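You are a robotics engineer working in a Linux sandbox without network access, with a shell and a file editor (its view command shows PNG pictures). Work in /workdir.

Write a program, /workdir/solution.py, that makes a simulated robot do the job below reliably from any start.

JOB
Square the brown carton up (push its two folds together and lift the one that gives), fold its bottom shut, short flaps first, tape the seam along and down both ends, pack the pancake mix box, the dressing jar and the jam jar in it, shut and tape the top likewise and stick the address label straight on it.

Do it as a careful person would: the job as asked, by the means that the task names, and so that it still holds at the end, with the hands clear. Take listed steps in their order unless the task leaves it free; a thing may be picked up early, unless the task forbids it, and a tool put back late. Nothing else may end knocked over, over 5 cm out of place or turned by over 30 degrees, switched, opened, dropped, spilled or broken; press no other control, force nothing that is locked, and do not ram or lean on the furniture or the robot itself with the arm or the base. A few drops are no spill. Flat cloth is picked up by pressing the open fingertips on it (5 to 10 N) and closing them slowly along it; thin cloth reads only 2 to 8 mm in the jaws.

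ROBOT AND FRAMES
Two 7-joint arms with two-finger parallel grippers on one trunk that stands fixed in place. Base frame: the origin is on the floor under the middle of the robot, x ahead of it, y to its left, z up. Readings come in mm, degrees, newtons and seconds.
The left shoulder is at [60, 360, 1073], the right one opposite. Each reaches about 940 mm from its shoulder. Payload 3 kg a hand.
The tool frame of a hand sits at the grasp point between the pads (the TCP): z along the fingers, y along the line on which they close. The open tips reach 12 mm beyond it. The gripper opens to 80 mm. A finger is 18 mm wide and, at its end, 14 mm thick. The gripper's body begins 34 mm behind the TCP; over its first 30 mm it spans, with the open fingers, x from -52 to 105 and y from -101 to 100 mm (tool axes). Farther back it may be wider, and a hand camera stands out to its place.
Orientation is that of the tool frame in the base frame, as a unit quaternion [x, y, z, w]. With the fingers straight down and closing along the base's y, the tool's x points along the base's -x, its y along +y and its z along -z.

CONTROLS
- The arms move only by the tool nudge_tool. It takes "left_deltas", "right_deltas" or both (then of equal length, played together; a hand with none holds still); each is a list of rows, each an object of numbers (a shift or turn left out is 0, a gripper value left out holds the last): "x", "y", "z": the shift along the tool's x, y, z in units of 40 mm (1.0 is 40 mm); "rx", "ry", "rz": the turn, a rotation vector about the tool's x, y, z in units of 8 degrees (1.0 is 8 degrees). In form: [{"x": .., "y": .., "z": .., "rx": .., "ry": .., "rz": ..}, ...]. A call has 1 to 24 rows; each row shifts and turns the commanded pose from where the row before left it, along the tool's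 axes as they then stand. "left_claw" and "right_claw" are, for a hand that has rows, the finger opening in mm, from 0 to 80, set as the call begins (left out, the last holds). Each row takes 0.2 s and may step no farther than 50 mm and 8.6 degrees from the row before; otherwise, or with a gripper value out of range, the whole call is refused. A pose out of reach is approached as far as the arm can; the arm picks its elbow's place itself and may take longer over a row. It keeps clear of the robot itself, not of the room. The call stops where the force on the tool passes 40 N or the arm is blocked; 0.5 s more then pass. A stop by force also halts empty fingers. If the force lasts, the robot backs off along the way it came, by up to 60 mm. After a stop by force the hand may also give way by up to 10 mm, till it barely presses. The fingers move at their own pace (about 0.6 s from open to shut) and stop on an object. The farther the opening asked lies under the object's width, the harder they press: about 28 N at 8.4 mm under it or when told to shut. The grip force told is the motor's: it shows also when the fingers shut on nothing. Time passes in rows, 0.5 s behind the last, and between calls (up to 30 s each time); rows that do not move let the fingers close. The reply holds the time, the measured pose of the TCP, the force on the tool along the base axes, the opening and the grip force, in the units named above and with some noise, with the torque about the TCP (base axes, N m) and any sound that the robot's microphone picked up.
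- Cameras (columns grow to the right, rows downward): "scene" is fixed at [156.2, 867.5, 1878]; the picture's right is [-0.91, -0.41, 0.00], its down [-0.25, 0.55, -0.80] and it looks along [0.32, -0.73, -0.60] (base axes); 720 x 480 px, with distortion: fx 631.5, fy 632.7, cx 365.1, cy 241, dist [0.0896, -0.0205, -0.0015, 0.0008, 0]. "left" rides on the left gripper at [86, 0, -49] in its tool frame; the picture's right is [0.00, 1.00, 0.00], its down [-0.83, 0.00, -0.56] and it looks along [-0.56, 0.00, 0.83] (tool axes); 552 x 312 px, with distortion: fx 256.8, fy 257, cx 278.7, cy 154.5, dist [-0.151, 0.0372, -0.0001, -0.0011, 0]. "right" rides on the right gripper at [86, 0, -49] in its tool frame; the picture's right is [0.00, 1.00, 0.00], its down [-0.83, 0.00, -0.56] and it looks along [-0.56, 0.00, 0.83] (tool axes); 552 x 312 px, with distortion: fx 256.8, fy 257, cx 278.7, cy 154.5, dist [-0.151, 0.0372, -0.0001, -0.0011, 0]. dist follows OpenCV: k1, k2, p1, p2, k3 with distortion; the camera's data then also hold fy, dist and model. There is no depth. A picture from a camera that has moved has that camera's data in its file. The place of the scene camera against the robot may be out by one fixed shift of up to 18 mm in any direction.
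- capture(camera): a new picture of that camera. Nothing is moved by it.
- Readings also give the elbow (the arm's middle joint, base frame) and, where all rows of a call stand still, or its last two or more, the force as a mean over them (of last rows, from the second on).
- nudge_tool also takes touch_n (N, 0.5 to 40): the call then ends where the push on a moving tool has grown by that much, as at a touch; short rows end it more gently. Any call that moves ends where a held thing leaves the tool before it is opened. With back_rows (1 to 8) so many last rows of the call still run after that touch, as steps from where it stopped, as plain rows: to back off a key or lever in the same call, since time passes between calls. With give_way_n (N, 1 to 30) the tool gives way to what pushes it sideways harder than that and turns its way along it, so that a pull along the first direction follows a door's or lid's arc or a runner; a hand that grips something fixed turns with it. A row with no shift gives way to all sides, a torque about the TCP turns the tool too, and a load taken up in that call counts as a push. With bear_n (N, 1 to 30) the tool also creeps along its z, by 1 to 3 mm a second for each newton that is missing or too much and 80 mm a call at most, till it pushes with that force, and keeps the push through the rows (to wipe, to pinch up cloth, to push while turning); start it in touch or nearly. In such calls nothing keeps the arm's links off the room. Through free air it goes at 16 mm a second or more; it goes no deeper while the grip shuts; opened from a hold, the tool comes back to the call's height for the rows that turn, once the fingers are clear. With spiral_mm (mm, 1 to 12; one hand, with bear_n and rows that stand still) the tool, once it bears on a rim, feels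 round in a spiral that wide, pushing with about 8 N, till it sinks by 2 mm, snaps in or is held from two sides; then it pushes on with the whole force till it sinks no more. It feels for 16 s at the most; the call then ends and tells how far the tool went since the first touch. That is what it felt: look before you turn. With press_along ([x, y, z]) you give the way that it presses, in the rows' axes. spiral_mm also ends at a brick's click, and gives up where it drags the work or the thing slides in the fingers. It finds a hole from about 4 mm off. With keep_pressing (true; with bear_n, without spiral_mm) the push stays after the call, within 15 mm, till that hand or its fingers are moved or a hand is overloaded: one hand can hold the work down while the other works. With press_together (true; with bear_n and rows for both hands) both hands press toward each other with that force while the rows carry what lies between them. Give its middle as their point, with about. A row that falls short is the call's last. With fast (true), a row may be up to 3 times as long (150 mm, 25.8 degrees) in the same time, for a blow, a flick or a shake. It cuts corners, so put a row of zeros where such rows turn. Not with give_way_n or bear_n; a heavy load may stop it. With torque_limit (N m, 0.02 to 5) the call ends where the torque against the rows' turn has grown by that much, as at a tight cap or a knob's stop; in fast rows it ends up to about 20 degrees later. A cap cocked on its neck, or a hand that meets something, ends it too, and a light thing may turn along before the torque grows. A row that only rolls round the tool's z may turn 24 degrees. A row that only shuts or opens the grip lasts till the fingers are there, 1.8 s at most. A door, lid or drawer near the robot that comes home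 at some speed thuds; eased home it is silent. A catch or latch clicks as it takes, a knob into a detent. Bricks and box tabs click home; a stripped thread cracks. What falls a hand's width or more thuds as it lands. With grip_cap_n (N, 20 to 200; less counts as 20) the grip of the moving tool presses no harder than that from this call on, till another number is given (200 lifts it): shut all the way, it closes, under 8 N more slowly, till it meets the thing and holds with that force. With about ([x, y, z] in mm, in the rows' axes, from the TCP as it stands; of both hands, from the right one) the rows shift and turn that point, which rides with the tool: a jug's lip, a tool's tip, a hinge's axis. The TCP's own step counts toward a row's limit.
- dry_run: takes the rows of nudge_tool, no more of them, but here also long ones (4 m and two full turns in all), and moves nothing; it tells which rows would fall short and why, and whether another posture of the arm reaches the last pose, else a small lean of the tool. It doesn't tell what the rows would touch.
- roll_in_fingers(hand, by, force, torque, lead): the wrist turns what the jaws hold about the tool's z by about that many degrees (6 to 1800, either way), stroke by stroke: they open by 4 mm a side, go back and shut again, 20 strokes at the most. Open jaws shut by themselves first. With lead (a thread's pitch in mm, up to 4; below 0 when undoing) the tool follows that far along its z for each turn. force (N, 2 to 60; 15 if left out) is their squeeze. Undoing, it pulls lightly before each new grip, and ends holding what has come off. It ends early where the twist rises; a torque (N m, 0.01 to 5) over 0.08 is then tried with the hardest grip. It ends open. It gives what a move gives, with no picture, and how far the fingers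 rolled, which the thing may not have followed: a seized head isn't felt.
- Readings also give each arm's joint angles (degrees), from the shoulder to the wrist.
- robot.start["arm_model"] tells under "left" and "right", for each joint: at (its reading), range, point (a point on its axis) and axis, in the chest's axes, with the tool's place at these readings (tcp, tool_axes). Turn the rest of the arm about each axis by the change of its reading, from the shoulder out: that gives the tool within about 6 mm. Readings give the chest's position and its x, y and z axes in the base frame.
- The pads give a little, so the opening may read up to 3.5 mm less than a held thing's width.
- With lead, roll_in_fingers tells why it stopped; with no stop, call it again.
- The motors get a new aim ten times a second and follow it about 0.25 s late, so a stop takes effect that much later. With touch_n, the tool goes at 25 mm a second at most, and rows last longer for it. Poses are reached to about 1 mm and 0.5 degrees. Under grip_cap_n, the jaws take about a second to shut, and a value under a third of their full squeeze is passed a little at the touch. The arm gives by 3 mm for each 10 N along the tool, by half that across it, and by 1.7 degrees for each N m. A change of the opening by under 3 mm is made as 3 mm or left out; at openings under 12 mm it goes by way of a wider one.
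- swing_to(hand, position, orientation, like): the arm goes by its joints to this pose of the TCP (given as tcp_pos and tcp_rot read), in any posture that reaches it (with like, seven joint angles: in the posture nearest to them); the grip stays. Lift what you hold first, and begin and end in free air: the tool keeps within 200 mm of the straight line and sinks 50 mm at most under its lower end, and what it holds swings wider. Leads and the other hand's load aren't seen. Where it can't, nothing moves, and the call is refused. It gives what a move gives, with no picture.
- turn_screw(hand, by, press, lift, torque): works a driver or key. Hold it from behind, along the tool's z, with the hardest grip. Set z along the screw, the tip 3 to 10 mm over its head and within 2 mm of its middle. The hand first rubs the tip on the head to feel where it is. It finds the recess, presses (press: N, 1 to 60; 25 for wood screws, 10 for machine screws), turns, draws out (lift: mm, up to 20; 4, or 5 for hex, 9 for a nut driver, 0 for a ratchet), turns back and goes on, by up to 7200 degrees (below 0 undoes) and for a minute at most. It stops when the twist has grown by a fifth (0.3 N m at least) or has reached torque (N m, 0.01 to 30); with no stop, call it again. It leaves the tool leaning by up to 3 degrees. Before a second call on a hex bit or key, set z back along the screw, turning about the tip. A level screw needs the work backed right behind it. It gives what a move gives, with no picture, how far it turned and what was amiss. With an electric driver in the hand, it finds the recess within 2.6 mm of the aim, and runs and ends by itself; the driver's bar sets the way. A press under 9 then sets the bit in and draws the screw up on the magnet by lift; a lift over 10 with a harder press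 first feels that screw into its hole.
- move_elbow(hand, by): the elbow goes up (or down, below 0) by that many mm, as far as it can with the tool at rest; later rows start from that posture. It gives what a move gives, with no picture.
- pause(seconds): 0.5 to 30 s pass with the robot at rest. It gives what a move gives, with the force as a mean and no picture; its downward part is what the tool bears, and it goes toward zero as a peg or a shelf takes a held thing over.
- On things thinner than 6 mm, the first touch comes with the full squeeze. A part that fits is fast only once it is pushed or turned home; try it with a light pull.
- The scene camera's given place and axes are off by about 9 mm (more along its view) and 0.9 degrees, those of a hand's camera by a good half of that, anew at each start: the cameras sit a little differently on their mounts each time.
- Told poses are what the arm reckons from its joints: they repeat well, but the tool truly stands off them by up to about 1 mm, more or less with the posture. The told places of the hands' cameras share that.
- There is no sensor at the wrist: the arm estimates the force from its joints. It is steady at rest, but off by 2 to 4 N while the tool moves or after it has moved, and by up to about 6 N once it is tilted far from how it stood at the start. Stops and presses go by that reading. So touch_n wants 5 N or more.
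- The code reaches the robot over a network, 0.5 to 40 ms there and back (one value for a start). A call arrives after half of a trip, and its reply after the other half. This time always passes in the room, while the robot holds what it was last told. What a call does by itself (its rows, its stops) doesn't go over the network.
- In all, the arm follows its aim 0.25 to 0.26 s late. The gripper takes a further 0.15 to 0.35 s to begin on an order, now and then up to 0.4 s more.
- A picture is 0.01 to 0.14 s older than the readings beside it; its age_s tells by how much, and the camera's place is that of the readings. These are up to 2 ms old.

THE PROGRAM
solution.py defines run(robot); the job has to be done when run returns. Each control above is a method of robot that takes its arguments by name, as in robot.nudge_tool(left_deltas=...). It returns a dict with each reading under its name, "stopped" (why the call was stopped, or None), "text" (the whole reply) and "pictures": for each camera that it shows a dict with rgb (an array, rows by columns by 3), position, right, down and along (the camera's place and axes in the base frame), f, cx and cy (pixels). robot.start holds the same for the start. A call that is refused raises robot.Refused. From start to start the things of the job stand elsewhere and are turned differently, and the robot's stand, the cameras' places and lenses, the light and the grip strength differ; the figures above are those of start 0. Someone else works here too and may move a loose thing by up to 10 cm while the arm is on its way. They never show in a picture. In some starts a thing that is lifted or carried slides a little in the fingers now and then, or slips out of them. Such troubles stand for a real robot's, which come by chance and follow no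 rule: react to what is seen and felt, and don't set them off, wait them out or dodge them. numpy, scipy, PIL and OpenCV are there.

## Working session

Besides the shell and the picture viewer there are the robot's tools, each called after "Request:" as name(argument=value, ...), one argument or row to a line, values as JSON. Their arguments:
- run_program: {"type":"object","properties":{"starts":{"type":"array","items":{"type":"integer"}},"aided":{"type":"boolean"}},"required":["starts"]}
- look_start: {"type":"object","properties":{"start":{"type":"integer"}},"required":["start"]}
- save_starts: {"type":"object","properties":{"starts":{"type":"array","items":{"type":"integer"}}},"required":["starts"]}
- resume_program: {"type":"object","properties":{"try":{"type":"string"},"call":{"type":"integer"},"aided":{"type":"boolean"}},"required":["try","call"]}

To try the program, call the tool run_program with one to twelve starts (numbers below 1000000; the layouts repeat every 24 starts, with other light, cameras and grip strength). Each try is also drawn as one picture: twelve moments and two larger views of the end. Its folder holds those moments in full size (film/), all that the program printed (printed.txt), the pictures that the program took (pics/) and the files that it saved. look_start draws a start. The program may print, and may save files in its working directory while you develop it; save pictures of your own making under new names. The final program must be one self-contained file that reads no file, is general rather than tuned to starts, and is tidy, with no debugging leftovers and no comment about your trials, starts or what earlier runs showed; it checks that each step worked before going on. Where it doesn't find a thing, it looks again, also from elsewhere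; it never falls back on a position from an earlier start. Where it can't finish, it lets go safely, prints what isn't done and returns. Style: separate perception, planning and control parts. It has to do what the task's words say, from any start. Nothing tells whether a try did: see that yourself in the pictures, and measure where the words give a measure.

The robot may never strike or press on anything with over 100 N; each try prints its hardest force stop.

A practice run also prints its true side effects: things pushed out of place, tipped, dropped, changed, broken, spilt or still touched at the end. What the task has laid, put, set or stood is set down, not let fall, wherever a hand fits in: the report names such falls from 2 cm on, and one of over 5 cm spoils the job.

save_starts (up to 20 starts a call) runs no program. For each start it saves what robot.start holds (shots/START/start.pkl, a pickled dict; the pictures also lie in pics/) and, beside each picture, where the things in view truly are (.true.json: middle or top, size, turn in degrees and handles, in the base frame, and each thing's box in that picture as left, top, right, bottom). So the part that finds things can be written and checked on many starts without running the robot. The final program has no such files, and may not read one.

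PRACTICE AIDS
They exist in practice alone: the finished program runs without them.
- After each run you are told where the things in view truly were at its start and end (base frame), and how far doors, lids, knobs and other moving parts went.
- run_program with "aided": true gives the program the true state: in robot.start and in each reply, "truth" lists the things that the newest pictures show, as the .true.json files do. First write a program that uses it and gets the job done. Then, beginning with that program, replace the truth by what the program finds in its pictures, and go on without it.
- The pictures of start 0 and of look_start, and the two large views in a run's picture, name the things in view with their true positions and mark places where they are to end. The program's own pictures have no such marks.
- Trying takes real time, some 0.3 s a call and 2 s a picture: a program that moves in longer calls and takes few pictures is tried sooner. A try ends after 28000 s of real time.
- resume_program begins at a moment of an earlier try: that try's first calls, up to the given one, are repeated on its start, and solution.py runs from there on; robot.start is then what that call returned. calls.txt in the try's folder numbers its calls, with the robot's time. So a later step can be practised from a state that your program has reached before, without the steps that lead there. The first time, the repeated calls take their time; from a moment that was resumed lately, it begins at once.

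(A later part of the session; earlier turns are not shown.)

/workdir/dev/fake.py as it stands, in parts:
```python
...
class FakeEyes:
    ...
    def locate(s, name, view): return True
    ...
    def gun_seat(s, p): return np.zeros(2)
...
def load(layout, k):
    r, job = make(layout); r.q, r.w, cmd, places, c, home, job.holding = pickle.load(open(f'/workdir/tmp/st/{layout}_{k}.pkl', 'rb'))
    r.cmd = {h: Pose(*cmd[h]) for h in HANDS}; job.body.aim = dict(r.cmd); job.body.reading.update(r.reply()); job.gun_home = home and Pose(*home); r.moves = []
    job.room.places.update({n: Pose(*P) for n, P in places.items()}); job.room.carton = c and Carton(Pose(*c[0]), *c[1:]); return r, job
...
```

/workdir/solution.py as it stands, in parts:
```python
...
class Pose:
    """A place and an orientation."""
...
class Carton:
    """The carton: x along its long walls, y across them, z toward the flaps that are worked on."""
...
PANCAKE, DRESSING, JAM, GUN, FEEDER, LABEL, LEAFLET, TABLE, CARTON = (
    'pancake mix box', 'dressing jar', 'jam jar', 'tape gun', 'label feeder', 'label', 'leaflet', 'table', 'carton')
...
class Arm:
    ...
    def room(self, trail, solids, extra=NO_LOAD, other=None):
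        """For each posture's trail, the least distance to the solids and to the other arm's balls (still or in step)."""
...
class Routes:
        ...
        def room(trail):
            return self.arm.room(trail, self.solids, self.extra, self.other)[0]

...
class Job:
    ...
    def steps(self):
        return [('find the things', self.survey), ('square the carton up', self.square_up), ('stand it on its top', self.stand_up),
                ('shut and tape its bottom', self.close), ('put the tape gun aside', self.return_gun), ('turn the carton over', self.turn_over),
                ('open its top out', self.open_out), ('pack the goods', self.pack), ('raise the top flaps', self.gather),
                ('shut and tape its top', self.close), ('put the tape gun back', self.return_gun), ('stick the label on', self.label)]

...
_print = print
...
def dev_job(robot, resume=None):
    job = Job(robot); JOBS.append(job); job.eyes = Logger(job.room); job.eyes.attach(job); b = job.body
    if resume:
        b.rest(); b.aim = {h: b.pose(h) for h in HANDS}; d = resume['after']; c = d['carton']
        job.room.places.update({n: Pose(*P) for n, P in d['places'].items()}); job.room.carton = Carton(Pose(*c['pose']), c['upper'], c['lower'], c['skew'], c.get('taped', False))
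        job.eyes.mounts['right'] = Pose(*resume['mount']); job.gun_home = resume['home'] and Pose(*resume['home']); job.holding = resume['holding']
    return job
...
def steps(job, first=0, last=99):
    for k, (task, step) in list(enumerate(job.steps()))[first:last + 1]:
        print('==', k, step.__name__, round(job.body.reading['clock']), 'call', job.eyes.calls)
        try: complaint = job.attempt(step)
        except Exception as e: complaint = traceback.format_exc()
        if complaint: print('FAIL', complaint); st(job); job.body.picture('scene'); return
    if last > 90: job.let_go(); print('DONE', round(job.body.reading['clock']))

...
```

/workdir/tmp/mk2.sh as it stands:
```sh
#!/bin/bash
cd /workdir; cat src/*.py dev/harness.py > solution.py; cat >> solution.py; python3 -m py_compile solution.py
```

View /workdir/tmp/m.png

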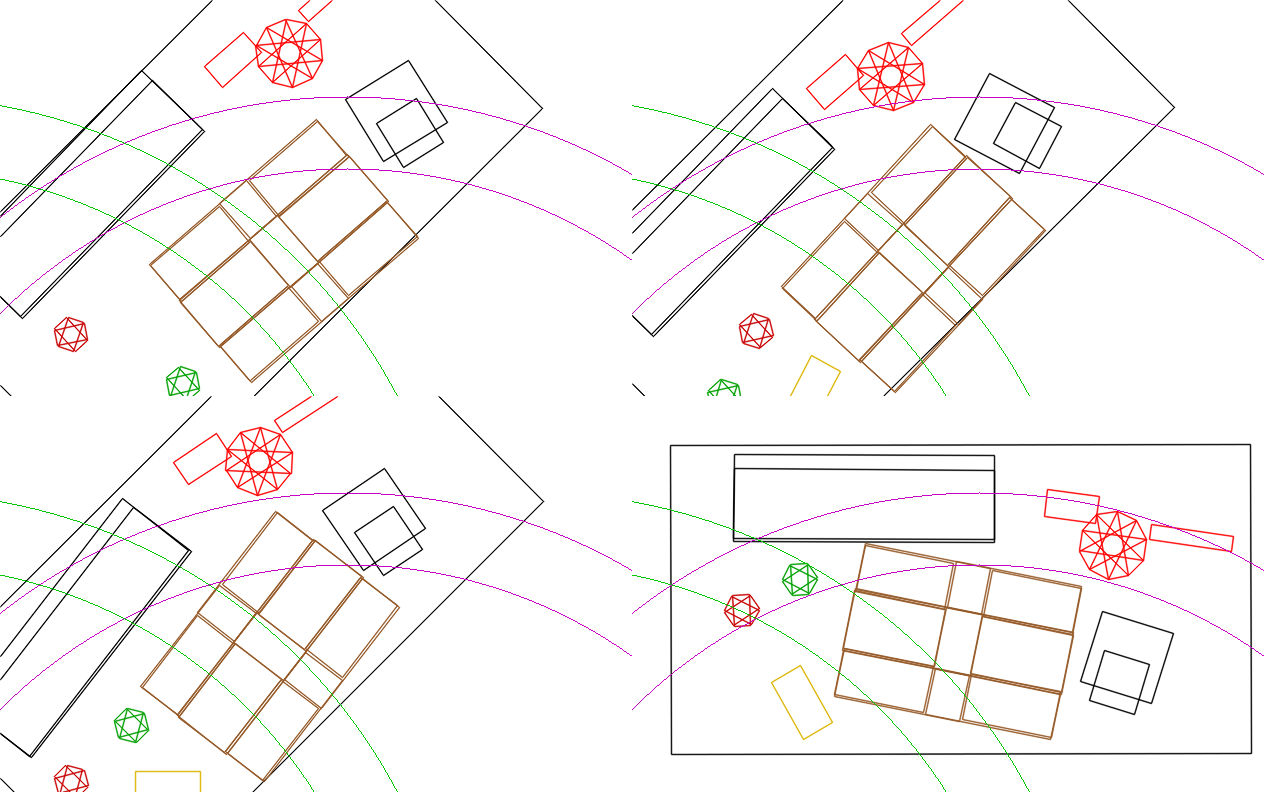

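```bash
cd /workdir && OMP_NUM_THREADS=1 python3 dev/fake.py 5 -q | tail -3 && tmp/mk2.sh <<'E'
def run(robot):
    job = dev_job(robot); steps(job)
E
python3 - <<'E'
import pickle, numpy as np
exec(compile(open('/workdir/solution.py').read(), 'solution.py', 'exec'))
import os; os.chdir('/tmp')
class R:
    class Refused(Exception): pass
    start = pickle.load(open('/workdir/shots/0/start.pkl','rb'))
job = dev_job(R())
d = pickle.load(open('/workdir/runs/089_start62/look017.pkl','rb')); v = d['views'][0]; v['rgb'] = cv2.imdecode(v.pop('png'), 1)
_print(job.eyes.gun_seat(v))
d = pickle.load(open('/workdir/runs/089_start62/look015.pkl','rb')); v = d['views'][0]; v['rgb'] = cv2.imdecode(v.pop('png'), 1)
job.room.places.update({n: Pose(*P) for n, P in d['after']['places'].items()}); c = d['after']['carton']; job.room.carton = Carton(Pose(*c['pose']), c['upper'], c['lower'], c['skew'])
_print(job.eyes.locate(GUN, v)); _print(open('/tmp/log.txt').read())
E
```

```text
5:4 return_gun t 519 n250 cpu  9 swings 1 gap 310 (27, 4) (4, 4) (396, 'panca') (3, 'label') 
5:10 return_gun t1131 n530 cpu  8 swings 1 gap 293 (29, 4) (6, 7) (416, 'table') (3, 'label') 
5 end 1244 591 p d G5/7(162,-88,l49,0s) G4/4(65,-40,l32,0s) G7/8(173,96,l49,0s) j p* d* j* G7/7(156,-88,l41,0s) G7/7(169,91,l49,0s)
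[-20.4 -18.1]
True
    1 t0 NOTE seat [-20.4 -18.1] 80.0 0.0
    2 t0 r   36/77 [ 800.4 -473.4] 87  BY 10 
```

Request:
run_program(
  starts=[76,77,80,82,83,86,87,89,91,92,94,95],
)

```text
start 76: the program ran to its end; ended at 56 s after 28 calls; force stops 0; side effects: none; picture: runs/092_start76/film.png
truly, at the start (base frame, mm): brown carton middle [666.0, -200.0, 742.0], turned -49.0 degrees; pancake mix box middle [408.0, -7.0, 761.0], turned -57.0 degrees; brown carton inside top [633.0, -229.0, 818.0], turned -49.0 degrees; dressing jar middle [501.0, -95.0, 772.0], turned -74.0 degrees; jam jar middle [581.0, 86.0, 772.0], turned 9.0 degrees; address label middle [922.0, -452.0, 815.0], turned -58.0 degrees; leaflet middle [808.0, 70.0, 885.0], turned -44.0 degrees; brown carton left bottom flap middle [583.0, -233.0, 748.0], turned to 0.0 degrees (shut 90.0, open 0.0); brown carton front bottom flap middle [599.0, -258.0, 742.0], turned to 0.0 degrees (shut 90.0, open 0.0); brown carton left top flap middle [711.0, -122.0, 748.0], turned to 0.0 degrees (shut 90.0, open 0.0); brown carton back bottom flap middle [698.0, -372.0, 751.0], turned to 0.0 degrees (shut 90.0, open 0.0); brown carton front top flap middle [734.0, -142.0, 742.0], turned to 0.0 degrees (shut 90.0, open 0.0); brown carton left wall middle [647.0, -177.0, 748.0], turned to 2.0 degrees (shut 90.0, open 0.0); brown carton back wall middle [765.0, -313.0, 751.0], turned to 178.0 degrees (shut 90.0, open 0.0)
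truly, at the end (base frame, mm): brown carton middle [666.0, -200.0, 742.0], turned -49.0 degrees; pancake mix box middle [408.0, -7.0, 761.0], turned -57.0 degrees; brown carton inside top [633.0, -229.0, 818.0], turned -49.0 degrees; dressing jar middle [501.0, -95.0, 772.0], turned -74.0 degrees; jam jar middle [581.0, 86.0, 772.0], turned 9.0 degrees; address label middle [922.0, -452.0, 815.0], turned -58.0 degrees
truly, parts that move: brown carton left bottom flap turns from 90 (shut) to 0 (open) degrees: 0 at the start, 0 to 0 on the way, 0 at the end; brown carton front bottom flap turns from 90 (shut) to 0 (open) degrees: 0 at the start, 0 to 0 on the way, 0 at the end; brown carton left top flap turns from 90 (shut) to 0 (open) degrees: 0 at the start, 0 to 0 on the way, 0 at the end; brown carton back bottom flap turns from 90 (shut) to 0 (open) degrees: 0 at the start, 0 to 0 on the way, 0 at the end; brown carton front top flap turns from 90 (shut) to 0 (open) degrees: 0 at the start, 0 to 0 on the way, 0 at the end; brown carton left wall turns from 90 (shut) to 0 (open) degrees: 2 at the start, 2 to 2 on the way, 2 at the end; brown carton back wall turns from 90 (shut) to 0 (open) degrees: 178 at the start, 178 to 178 on the way, 178 at the end; brown carton back top flap turns from 90 (shut) to 0 (open) degrees: 0 at the start, 0 to 0 on the way, 0 at the end
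FAIL there is no room to square the carton up

start 77: the program ran to its end; ended at 1805 s after 840 calls; force stops 0; side effects: none; picture: runs/092_start77/film.png
truly, at the start (base frame, mm): brown carton middle [681.0, -242.0, 742.0], turned -102.0 degrees; pancake mix box middle [648.0, -35.0, 761.0], turned 104.0 degrees; brown carton inside top [637.0, -233.0, 818.0], turned -102.0 degrees; dressing jar middle [801.0, -81.0, 772.0], turned 121.0 degrees; jam jar middle [775.0, 87.0, 772.0], turned 156.0 degrees; address label middle [646.0, -572.0, 815.0], turned -94.0 degrees; brown carton back bottom flap middle [563.0, -371.0, 751.0], turned to 0.0 degrees (shut 90.0, open 0.0); brown carton right bottom flap middle [561.0, -401.0, 744.0], turned to -0.0 degrees (shut 90.0, open 0.0); brown carton back wall middle [650.0, -389.0, 751.0], turned to 178.0 degrees (shut 90.0, open 0.0); brown carton front bottom flap middle [594.0, -224.0, 742.0], turned to 0.0 degrees (shut 90.0, open 0.0); label feeder middle [672.0, -574.0, 777.0], turned -94.0 degrees; brown carton left bottom flap middle [604.0, -196.0, 748.0], turned to 0.0 degrees (shut 90.0, open 0.0); brown carton back top flap middle [737.0, -407.0, 751.0], turned to 0.0 degrees (shut 90.0, open 0.0); brown carton left wall middle [687.0, -213.0, 748.0], turned to 2.0 degrees (shut 90.0, open 0.0); brown carton front top flap middle [768.0, -260.0, 742.0], turned to 0.0 degrees (shut 90.0, open 0.0); brown carton left top flap middle [770.0, -230.0, 748.0], turned to 0.0 degrees (shut 90.0, open 0.0)
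truly, at the end (base frame, mm): brown carton middle [652.0, -283.0, 792.0], turned -180.0 degrees; dressing jar middle [708.0, -201.0, 780.0], turned 86.0 degrees; jam jar middle [593.0, -207.0, 780.0], turned -52.0 degrees; address label middle [646.0, -572.0, 815.0], turned -94.0 degrees; label feeder middle [672.0, -574.0, 777.0], turned -94.0 degrees; brown carton right top flap middle [580.0, -205.0, 839.0], turned to 90.0 degrees (shut 90.0, open 0.0); brown carton front top flap middle [652.0, -245.0, 843.0], turned to 90.2 degrees (shut 90.0, open 0.0)
truly, parts that move: brown carton back bottom flap turns from 90 (shut) to 0 (open) degrees: 0 at the start, -1.9 to 90.3 on the way, 90 at the end; brown carton right bottom flap turns from 90 (shut) to 0 (open) degrees: -0 at the start, -0.2 to 109.1 on the way, 89.7 at the end; brown carton back wall turns from 90 (shut) to 0 (open) degrees: 178 at the start, 45 to 178 on the way, 92.2 at the end; brown carton front bottom flap turns from 90 (shut) to 0 (open) degrees: 0 at the start, -1.5 to 90.3 on the way, 90 at the end; brown carton left bottom flap turns from 90 (shut) to 0 (open) degrees: 0 at the start, 0 to 105.6 on the way, 89.7 at the end; brown carton back top flap turns from 90 (shut) to 0 (open) degrees: 0 at the start, -97 to 90.3 on the way, 90.3 at the end; brown carton left wall turns from 90 (shut) to 0 (open) degrees: 2 at the start, 2 to 135 on the way, 87.8 at the end; brown carton front top flap turns from 90 (shut) to 0 (open) degrees: 0 at the start, -98 to 90.3 on the way, 90.2 at the end
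FAIL the tape has not stuck all along the seam and down both ends

start 80: the program ran to its end; ended at 1775 s after 816 calls; force stops 0; side effects: none; picture: runs/092_start80/film.png
truly, at the start (base frame, mm): brown carton middle [707.0, -255.0, 742.0], turned -90.0 degrees; pancake mix box middle [601.0, -49.0, 761.0], turned 147.0 degrees; brown carton inside top [662.0, -255.0, 818.0], turned -90.0 degrees; dressing jar middle [758.0, -20.0, 772.0], turned -17.0 degrees; jam jar middle [836.0, 36.0, 772.0], turned 50.0 degrees; address label middle [687.0, -615.0, 815.0], turned -90.0 degrees; brown carton back bottom flap middle [618.0, -405.0, 751.0], turned to 0.0 degrees (shut 90.0, open 0.0); brown carton front bottom flap middle [618.0, -255.0, 742.0], turned to 0.0 degrees (shut 90.0, open 0.0); brown carton left bottom flap middle [622.0, -225.0, 748.0], turned to 0.0 degrees (shut 90.0, open 0.0); brown carton right bottom flap middle [622.0, -435.0, 744.0], turned to -0.0 degrees (shut 90.0, open 0.0); brown carton back wall middle [707.0, -405.0, 751.0], turned to 178.0 degrees (shut 90.0, open 0.0); brown carton left wall middle [707.0, -225.0, 748.0], turned to 2.0 degrees (shut 90.0, open 0.0); brown carton back top flap middle [796.0, -405.0, 751.0], turned to 0.0 degrees (shut 90.0, open 0.0); brown carton left top flap middle [792.0, -225.0, 748.0], turned to 0.0 degrees (shut 90.0, open 0.0); brown carton front top flap middle [796.0, -255.0, 742.0], turned to 0.0 degrees (shut 90.0, open 0.0); label feeder middle [713.0, -615.0, 777.0], turned -90.0 degrees
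truly, at the end (base frame, mm): brown carton middle [648.0, -280.0, 792.0], turned 179.0 degrees; dressing jar middle [706.0, -206.0, 780.0], turned 56.0 degrees; jam jar middle [590.0, -200.0, 780.0], turned 152.0 degrees; address label middle [656.0, -165.0, 845.0], turned -91.0 degrees; brown carton front top flap middle [649.0, -242.0, 843.0], turned to 90.1 degrees (shut 90.0, open 0.0); brown carton right top flap middle [578.0, -200.0, 839.0], turned to 90.0 degrees (shut 90.0, open 0.0); label feeder middle [713.0, -615.0, 777.0], turned -90.0 degrees
truly, parts that move: brown carton back bottom flap turns from 90 (shut) to 0 (open) degrees: 0 at the start, -1.9 to 90.3 on the way, 90 at the end; brown carton front bottom flap turns from 90 (shut) to 0 (open) degrees: 0 at the start, 0 to 90.3 on the way, 90 at the end; brown carton left bottom flap turns from 90 (shut) to 0 (open) degrees: 0 at the start, 0 to 105.1 on the way, 89.7 at the end; brown carton right bottom flap turns from 90 (shut) to 0 (open) degrees: -0 at the start, -0 to 110.2 on the way, 89.7 at the end; brown carton back wall turns from 90 (shut) to 0 (open) degrees: 178 at the start, 45 to 178 on the way, 92 at the end; brown carton left wall turns from 90 (shut) to 0 (open) degrees: 2 at the start, 2 to 135 on the way, 88 at the end; brown carton back top flap turns from 90 (shut) to 0 (open) degrees: 0 at the start, -97.3 to 90.3 on the way, 90.3 at the end; brown carton left top flap turns from 90 (shut) to 0 (open) degrees: 0 at the start, -1 to 108.8 on the way, 90 at the end
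DONE 1775

start 82: the program ran to its end; ended at 2185 s after 941 calls; force stops 0; side effects: none; picture: runs/092_start82/film.png
truly, at the start (base frame, mm): brown carton middle [681.0, -280.0, 742.0], turned -62.0 degrees; pancake mix box middle [621.0, 47.0, 761.0], turned -8.0 degrees; brown carton inside top [642.0, -301.0, 818.0], turned -62.0 degrees; dressing jar middle [804.0, -62.0, 772.0], turned 24.0 degrees; jam jar middle [730.0, 26.0, 772.0], turned 54.0 degrees; address label middle [661.0, -644.0, 815.0], turned -69.0 degrees; brown carton back bottom flap middle [672.0, -454.0, 751.0], turned to 0.0 degrees (shut 90.0, open 0.0); brown carton front bottom flap middle [603.0, -322.0, 742.0], turned to 0.0 degrees (shut 90.0, open 0.0); brown carton left bottom flap middle [592.0, -293.0, 748.0], turned to 0.0 degrees (shut 90.0, open 0.0); brown carton back wall middle [751.0, -413.0, 751.0], turned to 178.0 degrees (shut 90.0, open 0.0); brown carton left wall middle [668.0, -254.0, 748.0], turned to 2.0 degrees (shut 90.0, open 0.0); label feeder middle [685.0, -635.0, 777.0], turned -69.0 degrees; leaflet middle [960.0, -99.0, 885.0], turned -87.0 degrees; brown carton back top flap middle [830.0, -372.0, 751.0], turned to 0.0 degrees (shut 90.0, open 0.0); brown carton left top flap middle [743.0, -214.0, 748.0], turned to 0.0 degrees (shut 90.0, open 0.0)
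truly, at the end (base frame, mm): brown carton middle [651.0, -275.0, 792.0], turned 179.0 degrees; pancake mix box middle [649.0, -196.0, 764.0], turned 89.0 degrees; brown carton inside top [652.0, -199.0, 748.0], turned 179.0 degrees; dressing jar middle [709.0, -199.0, 780.0], turned 132.0 degrees; jam jar middle [592.0, -193.0, 780.0], turned -99.0 degrees; address label middle [651.0, -164.0, 845.0], turned -91.0 degrees; label feeder middle [686.0, -635.0, 777.0], turned -68.0 degrees; brown carton front top flap middle [652.0, -237.0, 843.0], turned to 90.1 degrees (shut 90.0, open 0.0); brown carton right top flap middle [581.0, -196.0, 839.0], turned to 89.9 degrees (shut 90.0, open 0.0)
truly, parts that move: brown carton back bottom flap turns from 90 (shut) to 0 (open) degrees: 0 at the start, -1.7 to 90.3 on the way, 90 at the end; brown carton front bottom flap turns from 90 (shut) to 0 (open) degrees: 0 at the start, -0.9 to 90.3 on the way, 90 at the end; brown carton left bottom flap turns from 90 (shut) to 0 (open) degrees: 0 at the start, 0 to 109.3 on the way, 89.7 at the end; brown carton back wall turns from 90 (shut) to 0 (open) degrees: 178 at the start, 45 to 178 on the way, 92.4 at the end; brown carton left wall turns from 90 (shut) to 0 (open) degrees: 2 at the start, 2 to 135 on the way, 87.6 at the end; brown carton back top flap turns from 90 (shut) to 0 (open) degrees: 0 at the start, -97.4 to 90.3 on the way, 90.2 at the end; brown carton left top flap turns from 90 (shut) to 0 (open) degrees: 0 at the start, -0.1 to 108 on the way, 89.9 at the end; brown carton front top flap turns from 90 (shut) to 0 (open) degrees: 0 at the start, -98.1 to 90.3 on the way, 90.1 at the end
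DONE 2185

start 83: the program ran to its end; ended at 1529 s after 701 calls; force stops 0; side effects: none; picture: runs/092_start83/film.png
truly, at the start (base frame, mm): brown carton middle [707.0, -255.0, 742.0], turned -90.0 degrees; pancake mix box middle [578.0, 11.0, 761.0], turned 94.0 degrees; brown carton inside top [662.0, -255.0, 818.0], turned -90.0 degrees; dressing jar middle [779.0, -50.0, 772.0], turned 37.0 degrees; jam jar middle [723.0, 80.0, 772.0], turned -146.0 degrees; address label middle [687.0, -615.0, 815.0], turned -90.0 degrees; brown carton back bottom flap middle [618.0, -405.0, 751.0], turned to 0.0 degrees (shut 90.0, open 0.0); brown carton right bottom flap middle [622.0, -435.0, 744.0], turned to -0.0 degrees (shut 90.0, open 0.0); brown carton back wall middle [707.0, -405.0, 751.0], turned to 178.0 degrees (shut 90.0, open 0.0); brown carton front bottom flap middle [618.0, -255.0, 742.0], turned to 0.0 degrees (shut 90.0, open 0.0); brown carton right wall middle [707.0, -435.0, 744.0], turned to 2.0 degrees (shut 90.0, open 0.0); brown carton left bottom flap middle [622.0, -225.0, 748.0], turned to 0.0 degrees (shut 90.0, open 0.0); label feeder middle [713.0, -615.0, 777.0], turned -90.0 degrees; brown carton left wall middle [707.0, -225.0, 748.0], turned to 2.0 degrees (shut 90.0, open 0.0)
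truly, at the end (base frame, mm): brown carton middle [645.0, -286.0, 792.0], turned 178.0 degrees; pancake mix box middle [644.0, -209.0, 764.0], turned -91.0 degrees; brown carton inside top [647.0, -209.0, 748.0], turned 178.0 degrees; dressing jar middle [703.0, -211.0, 780.0], turned 107.0 degrees; jam jar middle [584.0, -209.0, 780.0], turned 59.0 degrees; address label middle [649.0, -173.0, 845.0], turned -91.0 degrees; brown carton front top flap middle [646.0, -248.0, 843.0], turned to 90.1 degrees (shut 90.0, open 0.0); brown carton right top flap middle [575.0, -205.0, 839.0], turned to 89.9 degrees (shut 90.0, open 0.0); label feeder middle [714.0, -615.0, 777.0], turned -90.0 degrees
truly, parts that move: brown carton back bottom flap turns from 90 (shut) to 0 (open) degrees: 0 at the start, -0.9 to 90.3 on the way, 90 at the end; brown carton right bottom flap turns from 90 (shut) to 0 (open) degrees: -0 at the start, -0 to 109.8 on the way, 89.7 at the end; brown carton back wall turns from 90 (shut) to 0 (open) degrees: 178 at the start, 45 to 178 on the way, 92.5 at the end; brown carton front bottom flap turns from 90 (shut) to 0 (open) degrees: 0 at the start, -0.2 to 90.3 on the way, 90 at the end; brown carton right wall turns from 90 (shut) to 0 (open) degrees: 2 at the start, 2 to 135 on the way, 87.5 at the end; brown carton left bottom flap turns from 90 (shut) to 0 (open) degrees: 0 at the start, 0 to 104.6 on the way, 89.7 at the end; brown carton left wall turns from 90 (shut) to 0 (open) degrees: 2 at the start, 2 to 135 on the way, 87.5 at the end; brown carton back top flap turns from 90 (shut) to 0 (open) degrees: 0 at the start, -97.4 to 90.3 on the way, 90.3 at the end
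DONE 1529

start 86: the program ran to its end; ended at 1500 s after 682 calls; force stops 0; side effects: none; picture: runs/092_start86/film.png
truly, at the start (base frame, mm): brown carton middle [707.0, -255.0, 742.0], turned -90.0 degrees; pancake mix box middle [665.0, 72.0, 761.0], turned -45.0 degrees; brown carton inside top [662.0, -255.0, 818.0], turned -90.0 degrees; dressing jar middle [810.0, -85.0, 772.0], turned 26.0 degrees; jam jar middle [774.0, 36.0, 772.0], turned -124.0 degrees; address label middle [687.0, -615.0, 815.0], turned -90.0 degrees; brown carton back bottom flap middle [618.0, -405.0, 751.0], turned to 0.0 degrees (shut 90.0, open 0.0); brown carton back wall middle [707.0, -405.0, 751.0], turned to 178.0 degrees (shut 90.0, open 0.0); brown carton front bottom flap middle [618.0, -255.0, 742.0], turned to 0.0 degrees (shut 90.0, open 0.0); brown carton left bottom flap middle [622.0, -225.0, 748.0], turned to 0.0 degrees (shut 90.0, open 0.0); brown carton left wall middle [707.0, -225.0, 748.0], turned to 2.0 degrees (shut 90.0, open 0.0); label feeder middle [713.0, -615.0, 777.0], turned -90.0 degrees; brown carton back top flap middle [796.0, -405.0, 751.0], turned to 0.0 degrees (shut 90.0, open 0.0); leaflet middle [971.0, -120.0, 885.0], turned -90.0 degrees; brown carton front top flap middle [796.0, -255.0, 742.0], turned to 0.0 degrees (shut 90.0, open 0.0); brown carton left top flap middle [792.0, -225.0, 748.0], turned to 0.0 degrees (shut 90.0, open 0.0)
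truly, at the end (base frame, mm): brown carton middle [645.0, -286.0, 792.0], turned 179.0 degrees; pancake mix box middle [645.0, -211.0, 764.0], turned 89.0 degrees; brown carton inside top [647.0, -209.0, 748.0], turned 179.0 degrees; dressing jar middle [704.0, -212.0, 780.0], turned 116.0 degrees; jam jar middle [588.0, -213.0, 780.0], turned 26.0 degrees; address label middle [651.0, -173.0, 845.0], turned -91.0 degrees; brown carton front top flap middle [646.0, -248.0, 843.0], turned to 90.1 degrees (shut 90.0, open 0.0); brown carton right top flap middle [575.0, -206.0, 839.0], turned to 89.9 degrees (shut 90.0, open 0.0); label feeder middle [713.0, -615.0, 777.0], turned -90.0 degrees
truly, parts that move: brown carton back bottom flap turns from 90 (shut) to 0 (open) degrees: 0 at the start, -1.1 to 90.3 on the way, 90 at the end; brown carton back wall turns from 90 (shut) to 0 (open) degrees: 178 at the start, 45 to 178 on the way, 92.3 at the end; brown carton front bottom flap turns from 90 (shut) to 0 (open) degrees: 0 at the start, 0 to 90.3 on the way, 90 at the end; brown carton left bottom flap turns from 90 (shut) to 0 (open) degrees: 0 at the start, 0 to 105 on the way, 89.7 at the end; brown carton left wall turns from 90 (shut) to 0 (open) degrees: 2 at the start, 2 to 135 on the way, 87.7 at the end; brown carton back top flap turns from 90 (shut) to 0 (open) degrees: 0 at the start, -97.7 to 90.3 on the way, 90.2 at the end; brown carton front top flap turns from 90 (shut) to 0 (open) degrees: 0 at the start, -98 to 90.3 on the way, 90.1 at the end; brown carton left top flap turns from 90 (shut) to 0 (open) degrees: 0 at the start, -1.4 to 108.7 on the way, 89.9 at the end
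DONE 1500

start 87: the program ran to its end; ended at 1659 s after 752 calls; force stops 0; side effects: none; picture: runs/092_start87/film.png
truly, at the start (base frame, mm): brown carton middle [679.0, -294.0, 742.0], turned -80.0 degrees; pancake mix box middle [665.0, 43.0, 761.0], turned 87.0 degrees; brown carton inside top [635.0, -302.0, 818.0], turned -80.0 degrees; dressing jar middle [762.0, 36.0, 772.0], turned 27.0 degrees; jam jar middle [787.0, -50.0, 772.0], turned 74.0 degrees; address label middle [693.0, -642.0, 815.0], turned -106.0 degrees; brown carton back bottom flap middle [616.0, -457.0, 751.0], turned to 0.0 degrees (shut 90.0, open 0.0); brown carton front bottom flap middle [591.0, -309.0, 742.0], turned to 0.0 degrees (shut 90.0, open 0.0); brown carton left bottom flap middle [590.0, -279.0, 748.0], turned to 0.0 degrees (shut 90.0, open 0.0); brown carton back wall middle [703.0, -442.0, 751.0], turned to 178.0 degrees (shut 90.0, open 0.0); brown carton left wall middle [674.0, -265.0, 748.0], turned to 2.0 degrees (shut 90.0, open 0.0); brown carton back top flap middle [791.0, -428.0, 751.0], turned to 0.0 degrees (shut 90.0, open 0.0); brown carton front top flap middle [766.0, -280.0, 742.0], turned to 0.0 degrees (shut 90.0, open 0.0); brown carton left top flap middle [757.0, -251.0, 748.0], turned to 0.0 degrees (shut 90.0, open 0.0); label feeder middle [718.0, -649.0, 777.0], turned -106.0 degrees; leaflet middle [931.0, -157.0, 885.0], turned -94.0 degrees
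truly, at the end (base frame, mm): brown carton middle [647.0, -287.0, 792.0], turned 178.0 degrees; pancake mix box middle [648.0, -211.0, 764.0], turned -91.0 degrees; brown carton inside top [650.0, -210.0, 748.0], turned 178.0 degrees; dressing jar middle [706.0, -211.0, 780.0], turned 16.0 degrees; jam jar middle [595.0, -209.0, 780.0], turned -37.0 degrees; address label middle [655.0, -176.0, 845.0], turned -92.0 degrees; brown carton front top flap middle [648.0, -249.0, 843.0], turned to 90.1 degrees (shut 90.0, open 0.0); brown carton right top flap middle [578.0, -207.0, 839.0], turned to 89.9 degrees (shut 90.0, open 0.0)
truly, parts that move: brown carton back bottom flap turns from 90 (shut) to 0 (open) degrees: 0 at the start, -2 to 90.3 on the way, 90 at the end; brown carton front bottom flap turns from 90 (shut) to 0 (open) degrees: 0 at the start, -1.5 to 90.3 on the way, 90 at the end; brown carton left bottom flap turns from 90 (shut) to 0 (open) degrees: 0 at the start, 0 to 104.7 on the way, 89.7 at the end; brown carton back wall turns from 90 (shut) to 0 (open) degrees: 178 at the start, 45 to 178 on the way, 92.4 at the end; brown carton left wall turns from 90 (shut) to 0 (open) degrees: 2 at the start, 2 to 135 on the way, 87.6 at the end; brown carton back top flap turns from 90 (shut) to 0 (open) degrees: 0 at the start, -97.2 to 90.3 on the way, 90.3 at the end; brown carton front top flap turns from 90 (shut) to 0 (open) degrees: 0 at the start, -97.5 to 90.3 on the way, 90.1 at the end; brown carton left top flap turns from 90 (shut) to 0 (open) degrees: 0 at the start, -1.5 to 109.1 on the way, 89.9 at the end
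DONE 1659

start 89: the program ran to its end; ended at 1579 s after 713 calls; force stops 0; side effects: none; picture: runs/092_start89/film.png
truly, at the start (base frame, mm): brown carton middle [707.0, -255.0, 742.0], turned -90.0 degrees; pancake mix box middle [634.0, 26.0, 761.0], turned 146.0 degrees; brown carton inside top [662.0, -255.0, 818.0], turned -90.0 degrees; dressing jar middle [829.0, -26.0, 772.0], turned 117.0 degrees; jam jar middle [788.0, 70.0, 772.0], turned -89.0 degrees; address label middle [687.0, -615.0, 815.0], turned -90.0 degrees; brown carton back bottom flap middle [618.0, -405.0, 751.0], turned to 0.0 degrees (shut 90.0, open 0.0); brown carton front bottom flap middle [618.0, -255.0, 742.0], turned to 0.0 degrees (shut 90.0, open 0.0); brown carton left bottom flap middle [622.0, -225.0, 748.0], turned to 0.0 degrees (shut 90.0, open 0.0); brown carton right bottom flap middle [622.0, -435.0, 744.0], turned to -0.0 degrees (shut 90.0, open 0.0); brown carton back wall middle [707.0, -405.0, 751.0], turned to 178.0 degrees (shut 90.0, open 0.0); brown carton left wall middle [707.0, -225.0, 748.0], turned to 2.0 degrees (shut 90.0, open 0.0); brown carton right wall middle [707.0, -435.0, 744.0], turned to 2.0 degrees (shut 90.0, open 0.0); brown carton back top flap middle [796.0, -405.0, 751.0], turned to 0.0 degrees (shut 90.0, open 0.0); brown carton left top flap middle [792.0, -225.0, 748.0], turned to 0.0 degrees (shut 90.0, open 0.0); brown carton front top flap middle [796.0, -255.0, 742.0], turned to 0.0 degrees (shut 90.0, open 0.0)
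truly, at the end (base frame, mm): brown carton middle [646.0, -283.0, 792.0], turned 179.0 degrees; jam jar middle [587.0, -202.0, 780.0], turned 35.0 degrees; address label middle [654.0, -169.0, 845.0], turned -91.0 degrees; brown carton front top flap middle [647.0, -245.0, 843.0], turned to 90.1 degrees (shut 90.0, open 0.0); brown carton right top flap middle [576.0, -203.0, 839.0], turned to 89.9 degrees (shut 90.0, open 0.0); label feeder middle [713.0, -615.0, 777.0], turned -90.0 degrees
truly, parts that move: brown carton back bottom flap turns from 90 (shut) to 0 (open) degrees: 0 at the start, -1 to 90.3 on the way, 90 at the end; brown carton front bottom flap turns from 90 (shut) to 0 (open) degrees: 0 at the start, -0.2 to 90.3 on the way, 90 at the end; brown carton left bottom flap turns from 90 (shut) to 0 (open) degrees: 0 at the start, 0 to 109.6 on the way, 89.7 at the end; brown carton right bottom flap turns from 90 (shut) to 0 (open) degrees: -0 at the start, -0 to 110.3 on the way, 89.7 at the end; brown carton back wall turns from 90 (shut) to 0 (open) degrees: 178 at the start, 45 to 178 on the way, 92.2 at the end; brown carton left wall turns from 90 (shut) to 0 (open) degrees: 2 at the start, 2 to 135 on the way, 87.8 at the end; brown carton right wall turns from 90 (shut) to 0 (open) degrees: 2 at the start, 2 to 135 on the way, 87.8 at the end; brown carton back top flap turns from 90 (shut) to 0 (open) degrees: 0 at the start, -98 to 90.3 on the way, 90.2 at the end
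DONE 1579

start 91: the program ran to its end; ended at 1665 s after 745 calls; force stops 0; side effects: none; picture: runs/092_start91/film.png
truly, at the start (base frame, mm): brown carton middle [698.0, -269.0, 742.0], turned -74.0 degrees; pancake mix box middle [786.0, 38.0, 761.0], turned 53.0 degrees; brown carton inside top [655.0, -282.0, 818.0], turned -74.0 degrees; dressing jar middle [692.0, -98.0, 772.0], turned 27.0 degrees; jam jar middle [665.0, -20.0, 772.0], turned -177.0 degrees; address label middle [731.0, -594.0, 815.0], turned -71.0 degrees; brown carton back bottom flap middle [654.0, -438.0, 751.0], turned to 0.0 degrees (shut 90.0, open 0.0); brown carton front bottom flap middle [612.0, -294.0, 742.0], turned to 0.0 degrees (shut 90.0, open 0.0); brown carton left bottom flap middle [608.0, -264.0, 748.0], turned to 0.0 degrees (shut 90.0, open 0.0); brown carton back wall middle [739.0, -413.0, 751.0], turned to 178.0 degrees (shut 90.0, open 0.0); brown carton left wall middle [689.0, -241.0, 748.0], turned to 2.0 degrees (shut 90.0, open 0.0); label feeder middle [756.0, -586.0, 777.0], turned -71.0 degrees; brown carton back top flap middle [825.0, -389.0, 751.0], turned to 0.0 degrees (shut 90.0, open 0.0); brown carton front top flap middle [783.0, -245.0, 742.0], turned to 0.0 degrees (shut 90.0, open 0.0); brown carton left top flap middle [771.0, -217.0, 748.0], turned to 0.0 degrees (shut 90.0, open 0.0)
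truly, at the end (base frame, mm): brown carton middle [644.0, -285.0, 792.0], turned 179.0 degrees; pancake mix box middle [644.0, -208.0, 764.0], turned 89.0 degrees; address label middle [651.0, -174.0, 845.0], turned -91.0 degrees; brown carton front top flap middle [645.0, -247.0, 843.0], turned to 90.1 degrees (shut 90.0, open 0.0); brown carton right top flap middle [574.0, -205.0, 839.0], turned to 89.9 degrees (shut 90.0, open 0.0)
truly, parts that move: brown carton back bottom flap turns from 90 (shut) to 0 (open) degrees: 0 at the start, -1.7 to 90.3 on the way, 90 at the end; brown carton front bottom flap turns from 90 (shut) to 0 (open) degrees: 0 at the start, -0.2 to 90.3 on the way, 90 at the end; brown carton left bottom flap turns from 90 (shut) to 0 (open) degrees: 0 at the start, 0 to 108.3 on the way, 89.7 at the end; brown carton back wall turns from 90 (shut) to 0 (open) degrees: 178 at the start, 45.9 to 178 on the way, 92.3 at the end; brown carton left wall turns from 90 (shut) to 0 (open) degrees: 2 at the start, 2 to 134.1 on the way, 87.7 at the end; brown carton back top flap turns from 90 (shut) to 0 (open) degrees: 0 at the start, -98 to 90.3 on the way, 90.2 at the end; brown carton front top flap turns from 90 (shut) to 0 (open) degrees: 0 at the start, -96 to 90.3 on the way, 90.1 at the end; brown carton left top flap turns from 90 (shut) to 0 (open) degrees: 0 at the start, -0.4 to 107.8 on the way, 89.9 at the end
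DONE 1665

start 92: the program ran to its end; ended at 1560 s after 707 calls; force stops 0; side effects: none; picture: runs/092_start92/film.png
truly, at the start (base frame, mm): brown carton middle [665.0, -221.0, 742.0], turned -81.0 degrees; pancake mix box middle [663.0, -49.0, 761.0], turned 3.0 degrees; brown carton inside top [621.0, -227.0, 818.0], turned -81.0 degrees; dressing jar middle [641.0, 65.0, 772.0], turned -3.0 degrees; jam jar middle [833.0, 58.0, 772.0], turned -115.0 degrees; address label middle [731.0, -588.0, 815.0], turned -119.0 degrees; brown carton back bottom flap middle [600.0, -382.0, 751.0], turned to 0.0 degrees (shut 90.0, open 0.0); brown carton back wall middle [688.0, -369.0, 751.0], turned to 178.0 degrees (shut 90.0, open 0.0); brown carton front bottom flap middle [578.0, -234.0, 742.0], turned to 0.0 degrees (shut 90.0, open 0.0); brown carton left bottom flap middle [577.0, -204.0, 748.0], turned to 0.0 degrees (shut 90.0, open 0.0); brown carton left wall middle [661.0, -191.0, 748.0], turned to 2.0 degrees (shut 90.0, open 0.0); brown carton back top flap middle [776.0, -356.0, 751.0], turned to 0.0 degrees (shut 90.0, open 0.0); label feeder middle [754.0, -600.0, 777.0], turned -119.0 degrees; brown carton front top flap middle [753.0, -207.0, 742.0], turned to 0.0 degrees (shut 90.0, open 0.0); brown carton left top flap middle [745.0, -178.0, 748.0], turned to 0.0 degrees (shut 90.0, open 0.0)
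truly, at the end (base frame, mm): brown carton middle [646.0, -282.0, 792.0], turned 178.0 degrees; jam jar middle [589.0, -204.0, 780.0], turned 150.0 degrees; address label middle [652.0, -171.0, 845.0], turned -92.0 degrees; brown carton front top flap middle [648.0, -244.0, 843.0], turned to 90.1 degrees (shut 90.0, open 0.0); brown carton right top flap middle [578.0, -201.0, 839.0], turned to 89.9 degrees (shut 90.0, open 0.0)
truly, parts that move: brown carton back bottom flap turns from 90 (shut) to 0 (open) degrees: 0 at the start, -1.3 to 90.3 on the way, 90 at the end; brown carton back wall turns from 90 (shut) to 0 (open) degrees: 178 at the start, 45.1 to 178 on the way, 92.4 at the end; brown carton front bottom flap turns from 90 (shut) to 0 (open) degrees: 0 at the start, -0.6 to 90.3 on the way, 90 at the end; brown carton left bottom flap turns from 90 (shut) to 0 (open) degrees: 0 at the start, 0 to 108.7 on the way, 89.7 at the end; brown carton left wall turns from 90 (shut) to 0 (open) degrees: 2 at the start, 2 to 134.9 on the way, 87.6 at the end; brown carton back top flap turns from 90 (shut) to 0 (open) degrees: 0 at the start, -97.9 to 90.3 on the way, 90.2 at the end; brown carton front top flap turns from 90 (shut) to 0 (open) degrees: 0 at the start, -97.1 to 90.3 on the way, 90.1 at the end; brown carton left top flap turns from 90 (shut) to 0 (open) degrees: 0 at the start, -0.9 to 107.7 on the way, 89.9 at the end
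DONE 1560

start 94: the program ran to its end; ended at 1538 s after 690 calls; force stops 0; side effects: none; picture: runs/092_start94/film.png
truly, at the start (base frame, mm): pancake mix box middle [663.0, -23.0, 761.0], turned 93.0 degrees; brown carton inside top [640.0, -267.0, 818.0], turned -98.0 degrees; dressing jar middle [791.0, -18.0, 772.0], turned -115.0 degrees; jam jar middle [788.0, 71.0, 772.0], turned -69.0 degrees; address label middle [662.0, -632.0, 815.0], turned -82.0 degrees; brown carton back bottom flap middle [576.0, -410.0, 751.0], turned to 0.0 degrees (shut 90.0, open 0.0); brown carton front bottom flap middle [597.0, -261.0, 742.0], turned to 0.0 degrees (shut 90.0, open 0.0); brown carton left bottom flap middle [605.0, -232.0, 748.0], turned to 0.0 degrees (shut 90.0, open 0.0); brown carton right bottom flap middle [575.0, -440.0, 744.0], turned to -0.0 degrees (shut 90.0, open 0.0); brown carton back wall middle [664.0, -422.0, 751.0], turned to 178.0 degrees (shut 90.0, open 0.0); brown carton left wall middle [689.0, -244.0, 748.0], turned to 2.0 degrees (shut 90.0, open 0.0); brown carton right wall middle [660.0, -452.0, 744.0], turned to 2.0 degrees (shut 90.0, open 0.0); brown carton back top flap middle [752.0, -434.0, 751.0], turned to 0.0 degrees (shut 90.0, open 0.0); brown carton left top flap middle [773.0, -256.0, 748.0], turned to 0.0 degrees (shut 90.0, open 0.0); brown carton front top flap middle [772.0, -286.0, 742.0], turned to 0.0 degrees (shut 90.0, open 0.0)
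truly, at the end (base frame, mm): brown carton middle [647.0, -289.0, 792.0], turned 179.0 degrees; dressing jar middle [703.0, -203.0, 780.0], turned -63.0 degrees; jam jar middle [584.0, -211.0, 780.0], turned 57.0 degrees; address label middle [653.0, -175.0, 845.0], turned -91.0 degrees; label feeder middle [688.0, -628.0, 777.0], turned -82.0 degrees; brown carton right top flap middle [576.0, -211.0, 839.0], turned to 90.0 degrees (shut 90.0, open 0.0); brown carton front top flap middle [647.0, -251.0, 843.0], turned to 90.1 degrees (shut 90.0, open 0.0); brown carton right wall middle [538.0, -211.0, 792.0], turned to 88.0 degrees (shut 90.0, open 0.0)
truly, parts that move: brown carton back bottom flap turns from 90 (shut) to 0 (open) degrees: 0 at the start, -1 to 90.3 on the way, 90 at the end; brown carton front bottom flap turns from 90 (shut) to 0 (open) degrees: 0 at the start, -1.8 to 90.3 on the way, 90 at the end; brown carton left bottom flap turns from 90 (shut) to 0 (open) degrees: 0 at the start, 0 to 110.3 on the way, 89.7 at the end; brown carton right bottom flap turns from 90 (shut) to 0 (open) degrees: -0 at the start, -0.1 to 109.1 on the way, 89.7 at the end; brown carton back wall turns from 90 (shut) to 0 (open) degrees: 178 at the start, 45 to 178 on the way, 92 at the end; brown carton left wall turns from 90 (shut) to 0 (open) degrees: 2 at the start, 2 to 135 on the way, 88 at the end; brown carton right wall turns from 90 (shut) to 0 (open) degrees: 2 at the start, 2 to 135 on the way, 88 at the end; brown carton back top flap turns from 90 (shut) to 0 (open) degrees: 0 at the start, -98.6 to 90.3 on the way, 90.3 at the end
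DONE 1538

start 95: the program ran to its end; ended at 1732 s after 788 calls; force stops 0; side effects: none; picture: runs/092_start95/film.png
truly, at the start (base frame, mm): brown carton middle [707.0, -255.0, 742.0], turned -90.0 degrees; pancake mix box middle [690.0, 32.0, 761.0], turned 149.0 degrees; brown carton inside top [662.0, -255.0, 818.0], turned -90.0 degrees; dressing jar middle [742.0, -115.0, 772.0], turned -94.0 degrees; jam jar middle [789.0, 54.0, 772.0], turned 6.0 degrees; address label middle [687.0, -615.0, 815.0], turned -90.0 degrees; brown carton back bottom flap middle [618.0, -405.0, 751.0], turned to 0.0 degrees (shut 90.0, open 0.0); brown carton right bottom flap middle [622.0, -435.0, 744.0], turned to -0.0 degrees (shut 90.0, open 0.0); brown carton back wall middle [707.0, -405.0, 751.0], turned to 178.0 degrees (shut 90.0, open 0.0); label feeder middle [713.0, -615.0, 777.0], turned -90.0 degrees; brown carton front bottom flap middle [618.0, -255.0, 742.0], turned to 0.0 degrees (shut 90.0, open 0.0); brown carton left bottom flap middle [622.0, -225.0, 748.0], turned to 0.0 degrees (shut 90.0, open 0.0); brown carton back top flap middle [796.0, -405.0, 751.0], turned to 0.0 degrees (shut 90.0, open 0.0); brown carton left wall middle [707.0, -225.0, 748.0], turned to 2.0 degrees (shut 90.0, open 0.0); leaflet middle [971.0, -120.0, 885.0], turned -90.0 degrees
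truly, at the end (base frame, mm): brown carton middle [646.0, -281.0, 792.0], turned 179.0 degrees; pancake mix box middle [645.0, -204.0, 764.0], turned -90.0 degrees; dressing jar middle [704.0, -204.0, 780.0], turned -43.0 degrees; jam jar middle [581.0, -207.0, 780.0], turned -103.0 degrees; address label middle [654.0, -167.0, 845.0], turned -91.0 degrees; brown carton front top flap middle [647.0, -243.0, 843.0], turned to 90.1 degrees (shut 90.0, open 0.0); brown carton right top flap middle [576.0, -201.0, 839.0], turned to 90.0 degrees (shut 90.0, open 0.0); label feeder middle [713.0, -615.0, 777.0], turned -90.0 degrees
truly, parts that move: brown carton back bottom flap turns from 90 (shut) to 0 (open) degrees: 0 at the start, -1.5 to 90.3 on the way, 90 at the end; brown carton right bottom flap turns from 90 (shut) to 0 (open) degrees: -0 at the start, -0 to 108.7 on the way, 89.7 at the end; brown carton back wall turns from 90 (shut) to 0 (open) degrees: 178 at the start, 45 to 178 on the way, 92.2 at the end; brown carton front bottom flap turns from 90 (shut) to 0 (open) degrees: 0 at the start, -1.8 to 90.3 on the way, 90 at the end; brown carton left bottom flap turns from 90 (shut) to 0 (open) degrees: 0 at the start, 0 to 108.1 on the way, 89.7 at the end; brown carton back top flap turns from 90 (shut) to 0 (open) degrees: 0 at the start, -97.1 to 90.3 on the way, 90.3 at the end; brown carton left wall turns from 90 (shut) to 0 (open) degrees: 2 at the start, 2 to 135 on the way, 87.8 at the end; brown carton left top flap turns from 90 (shut) to 0 (open) degrees: 0 at the start, -1.2 to 108.9 on the way, 90 at the end
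DONE 1732
```

```bash
cd /workdir; cp -r src tmp/snap/src092; for s in 77 80 82 83 86 87 89 91 92 94 95; do echo "-- $s"; grep -E "TROUBLE|FAIL|stopped|THUD|SHORT|NOTE label" runs/092_start$s/log.txt | cut -c1-190; grep -E "NOTE (stick|heard|cut)" runs/092_start$s/log.txt | awk '{ if ($2=="stick") printf "%s:%s%s ", $3, ($4=="True"?"":"NO"), $5; else if ($2=="heard") printf "%s ", $3; else printf "cut=%s | ", $3 } END {print ""}'; done
```

```text
-- 77
  TROUBLE the tape has not stuck all along the seam and down both ends [('close', 2400), ('tape', 2578)]
  TROUBLE the tape has not stuck all along the seam and down both ends [('close', 2400), ('tape', 2578)]
  TROUBLE the tape has not stuck all along the seam and down both ends [('close', 2400), ('tape', 2578)]
FAIL the tape has not stuck all along the seam and down both ends
-44:7.0 -27:7.0 -9:7.0 rrrrrrrrrrrrrr -44:4.5 cut=True | -44:5.0 -27:NO6.5 -9:10.1 rrrrrrrrrrrrr -44:4.5 cut=True | -44:3.0 -27:NO4.5 -9:8.2 rrrrrrrrrrrrr -44:6.0 cut=True | -44:3.0 -27:NO4.5 -9:8.2 rrrrrrrrrrrr -44:7.5 rs cut=True | 
-- 80
  TROUBLE the tape has not stuck all along the seam and down both ends [('close', 2400), ('tape', 2578)]
  NOTE label (array([ 8.6, 37.8,  0. ]), 0.07973621240555445)
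-44:7.0 -27:7.0 -9:7.0 rrrrrrrrrrrr -44:4.5 cut=True | -44:5.0 -27:NO6.5 -9:10.1 rrrrrrrrrrrrr -44:4.5 cut=True | -44:5.0 -27:5.0 -9:5.0 rrrrrrrrrrrr -44:6.0 rs cut=True | 
-- 82
  TROUBLE not all things are to be seen [('survey', 2100)]
  TROUBLE the tape does not hold [('close', 2400), ('tape', 2579)]
  TROUBLE the tape has not stuck all along the seam and down both ends [('close', 2400), ('tape', 2578)]
  NOTE label (array([ 1.5, 35. ,  0. ]), 0.3805487104173795)
-44:5.0 -27:7.0 -9:7.0 rrrrrrrrrrrrr -44:4.5 cut=True | -44:7.0 -27:7.0 -9:7.0 rrrrrrrrrrrrr -44:4.5 cut=True | -44:3.0 -27:NO4.5 -9:8.2 rrrrrrrrrrrrr -44:4.5 cut=True | -44:3.0 -27:3.0 -9:3.0 rrrrrrrrrrrrr -44:6.0 cut=True | 
-- 83
  TROUBLE the dressing jar is not in the fingers [('take', 2116)]
  NOTE label (array([ 4.6, 35.8,  0. ]), 0.23021701696696054)
-44:15.0 -27:17.0 -9:19.0 rrrrrrrrrrrr -44:4.5 cut=True | -44:19.0 -27:21.0 -9:21.0 rrrrrrrrrrrr -44:4.5 rs cut=True | 
-- 86
  TROUBLE the pancake mix box is not in the fingers [('take', 2116)]
  NOTE label (array([ 6.6, 36.1,  0. ]), 0.020011791400198372)
-44:7.0 -27:7.0 -9:7.0 rrrrrrrrrrrr -44:4.5 cut=True | -44:3.0 -27:3.0 -9:3.0 rrrrrrrrrrrrr -44:4.5 cut=True | 
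-- 87
  TROUBLE the tape has not stuck all along the seam and down both ends [('close', 2400), ('tape', 2578)]
  NOTE label (array([ 8.7, 34.7,  0. ]), -0.5935819231662338)
-44:9.0 -27:9.0 -9:9.0 rrrrrrrrrrrr -44:NO6.0 rs cut=True | -44:7.0 -27:7.0 -9:7.0 rrrrrrrrrrrr -44:6.0 cut=True | -44:5.0 -27:5.0 -9:5.0 rrrrrrrrrrrrr -44:4.5 cut=True | 
-- 89
  TROUBLE the jam jar is not in the fingers [('take', 2116)]
  NOTE label (array([ 9.2, 36.8,  0. ]), -0.721533142148173)
-44:7.0 -27:7.0 -9:7.0 rrrrrrrrrrrrr -44:4.5 cut=True | -44:3.0 -27:3.0 -9:3.0 rrrrrrrrrrrrr -44:4.5 cut=True | 
-- 91
  NOTE label (array([ 7.9, 34.4,  0. ]), 0.17231215013131757)
-44:5.0 -27:7.0 -9:7.0 rrrrrrrrrrrrr -44:4.5 cut=True | -44:5.0 -27:5.0 -9:5.0 rrrrrrrrrrrrr -44:4.5 cut=True | 
-- 92
  NOTE label (array([ 5. , 34.7,  0. ]), 0.11904364970819122)
-44:5.0 -27:7.0 -9:7.0 rrrrrrrrrrrrr -44:4.5 cut=True | -44:7.0 -27:7.0 -9:7.0 rrrrrrrrrrrrr -44:4.5 cut=True | 
-- 94
  NOTE label (array([ 8.8, 37.7,  0. ]), 0.025725314297669614)
-44:7.0 -27:9.0 -9:11.0 rrrrrrrrrrrrr -44:4.5 cut=True | -44:5.0 -27:5.0 -9:5.0 rrrrrrrrrrrrr -44:4.5 srs cut=True | 
-- 95
  NOTE label (array([ 8.9, 37.4,  0. ]), -0.07245490111039556)
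-44:9.0 -27:9.0 -9:11.0 rrrrrrrrrrrr -44:4.5 rs cut=True | -44:3.0 -27:3.0 -9:3.0 rrrrrrrrrrrrr -44:4.5 srs cut=True | 
```

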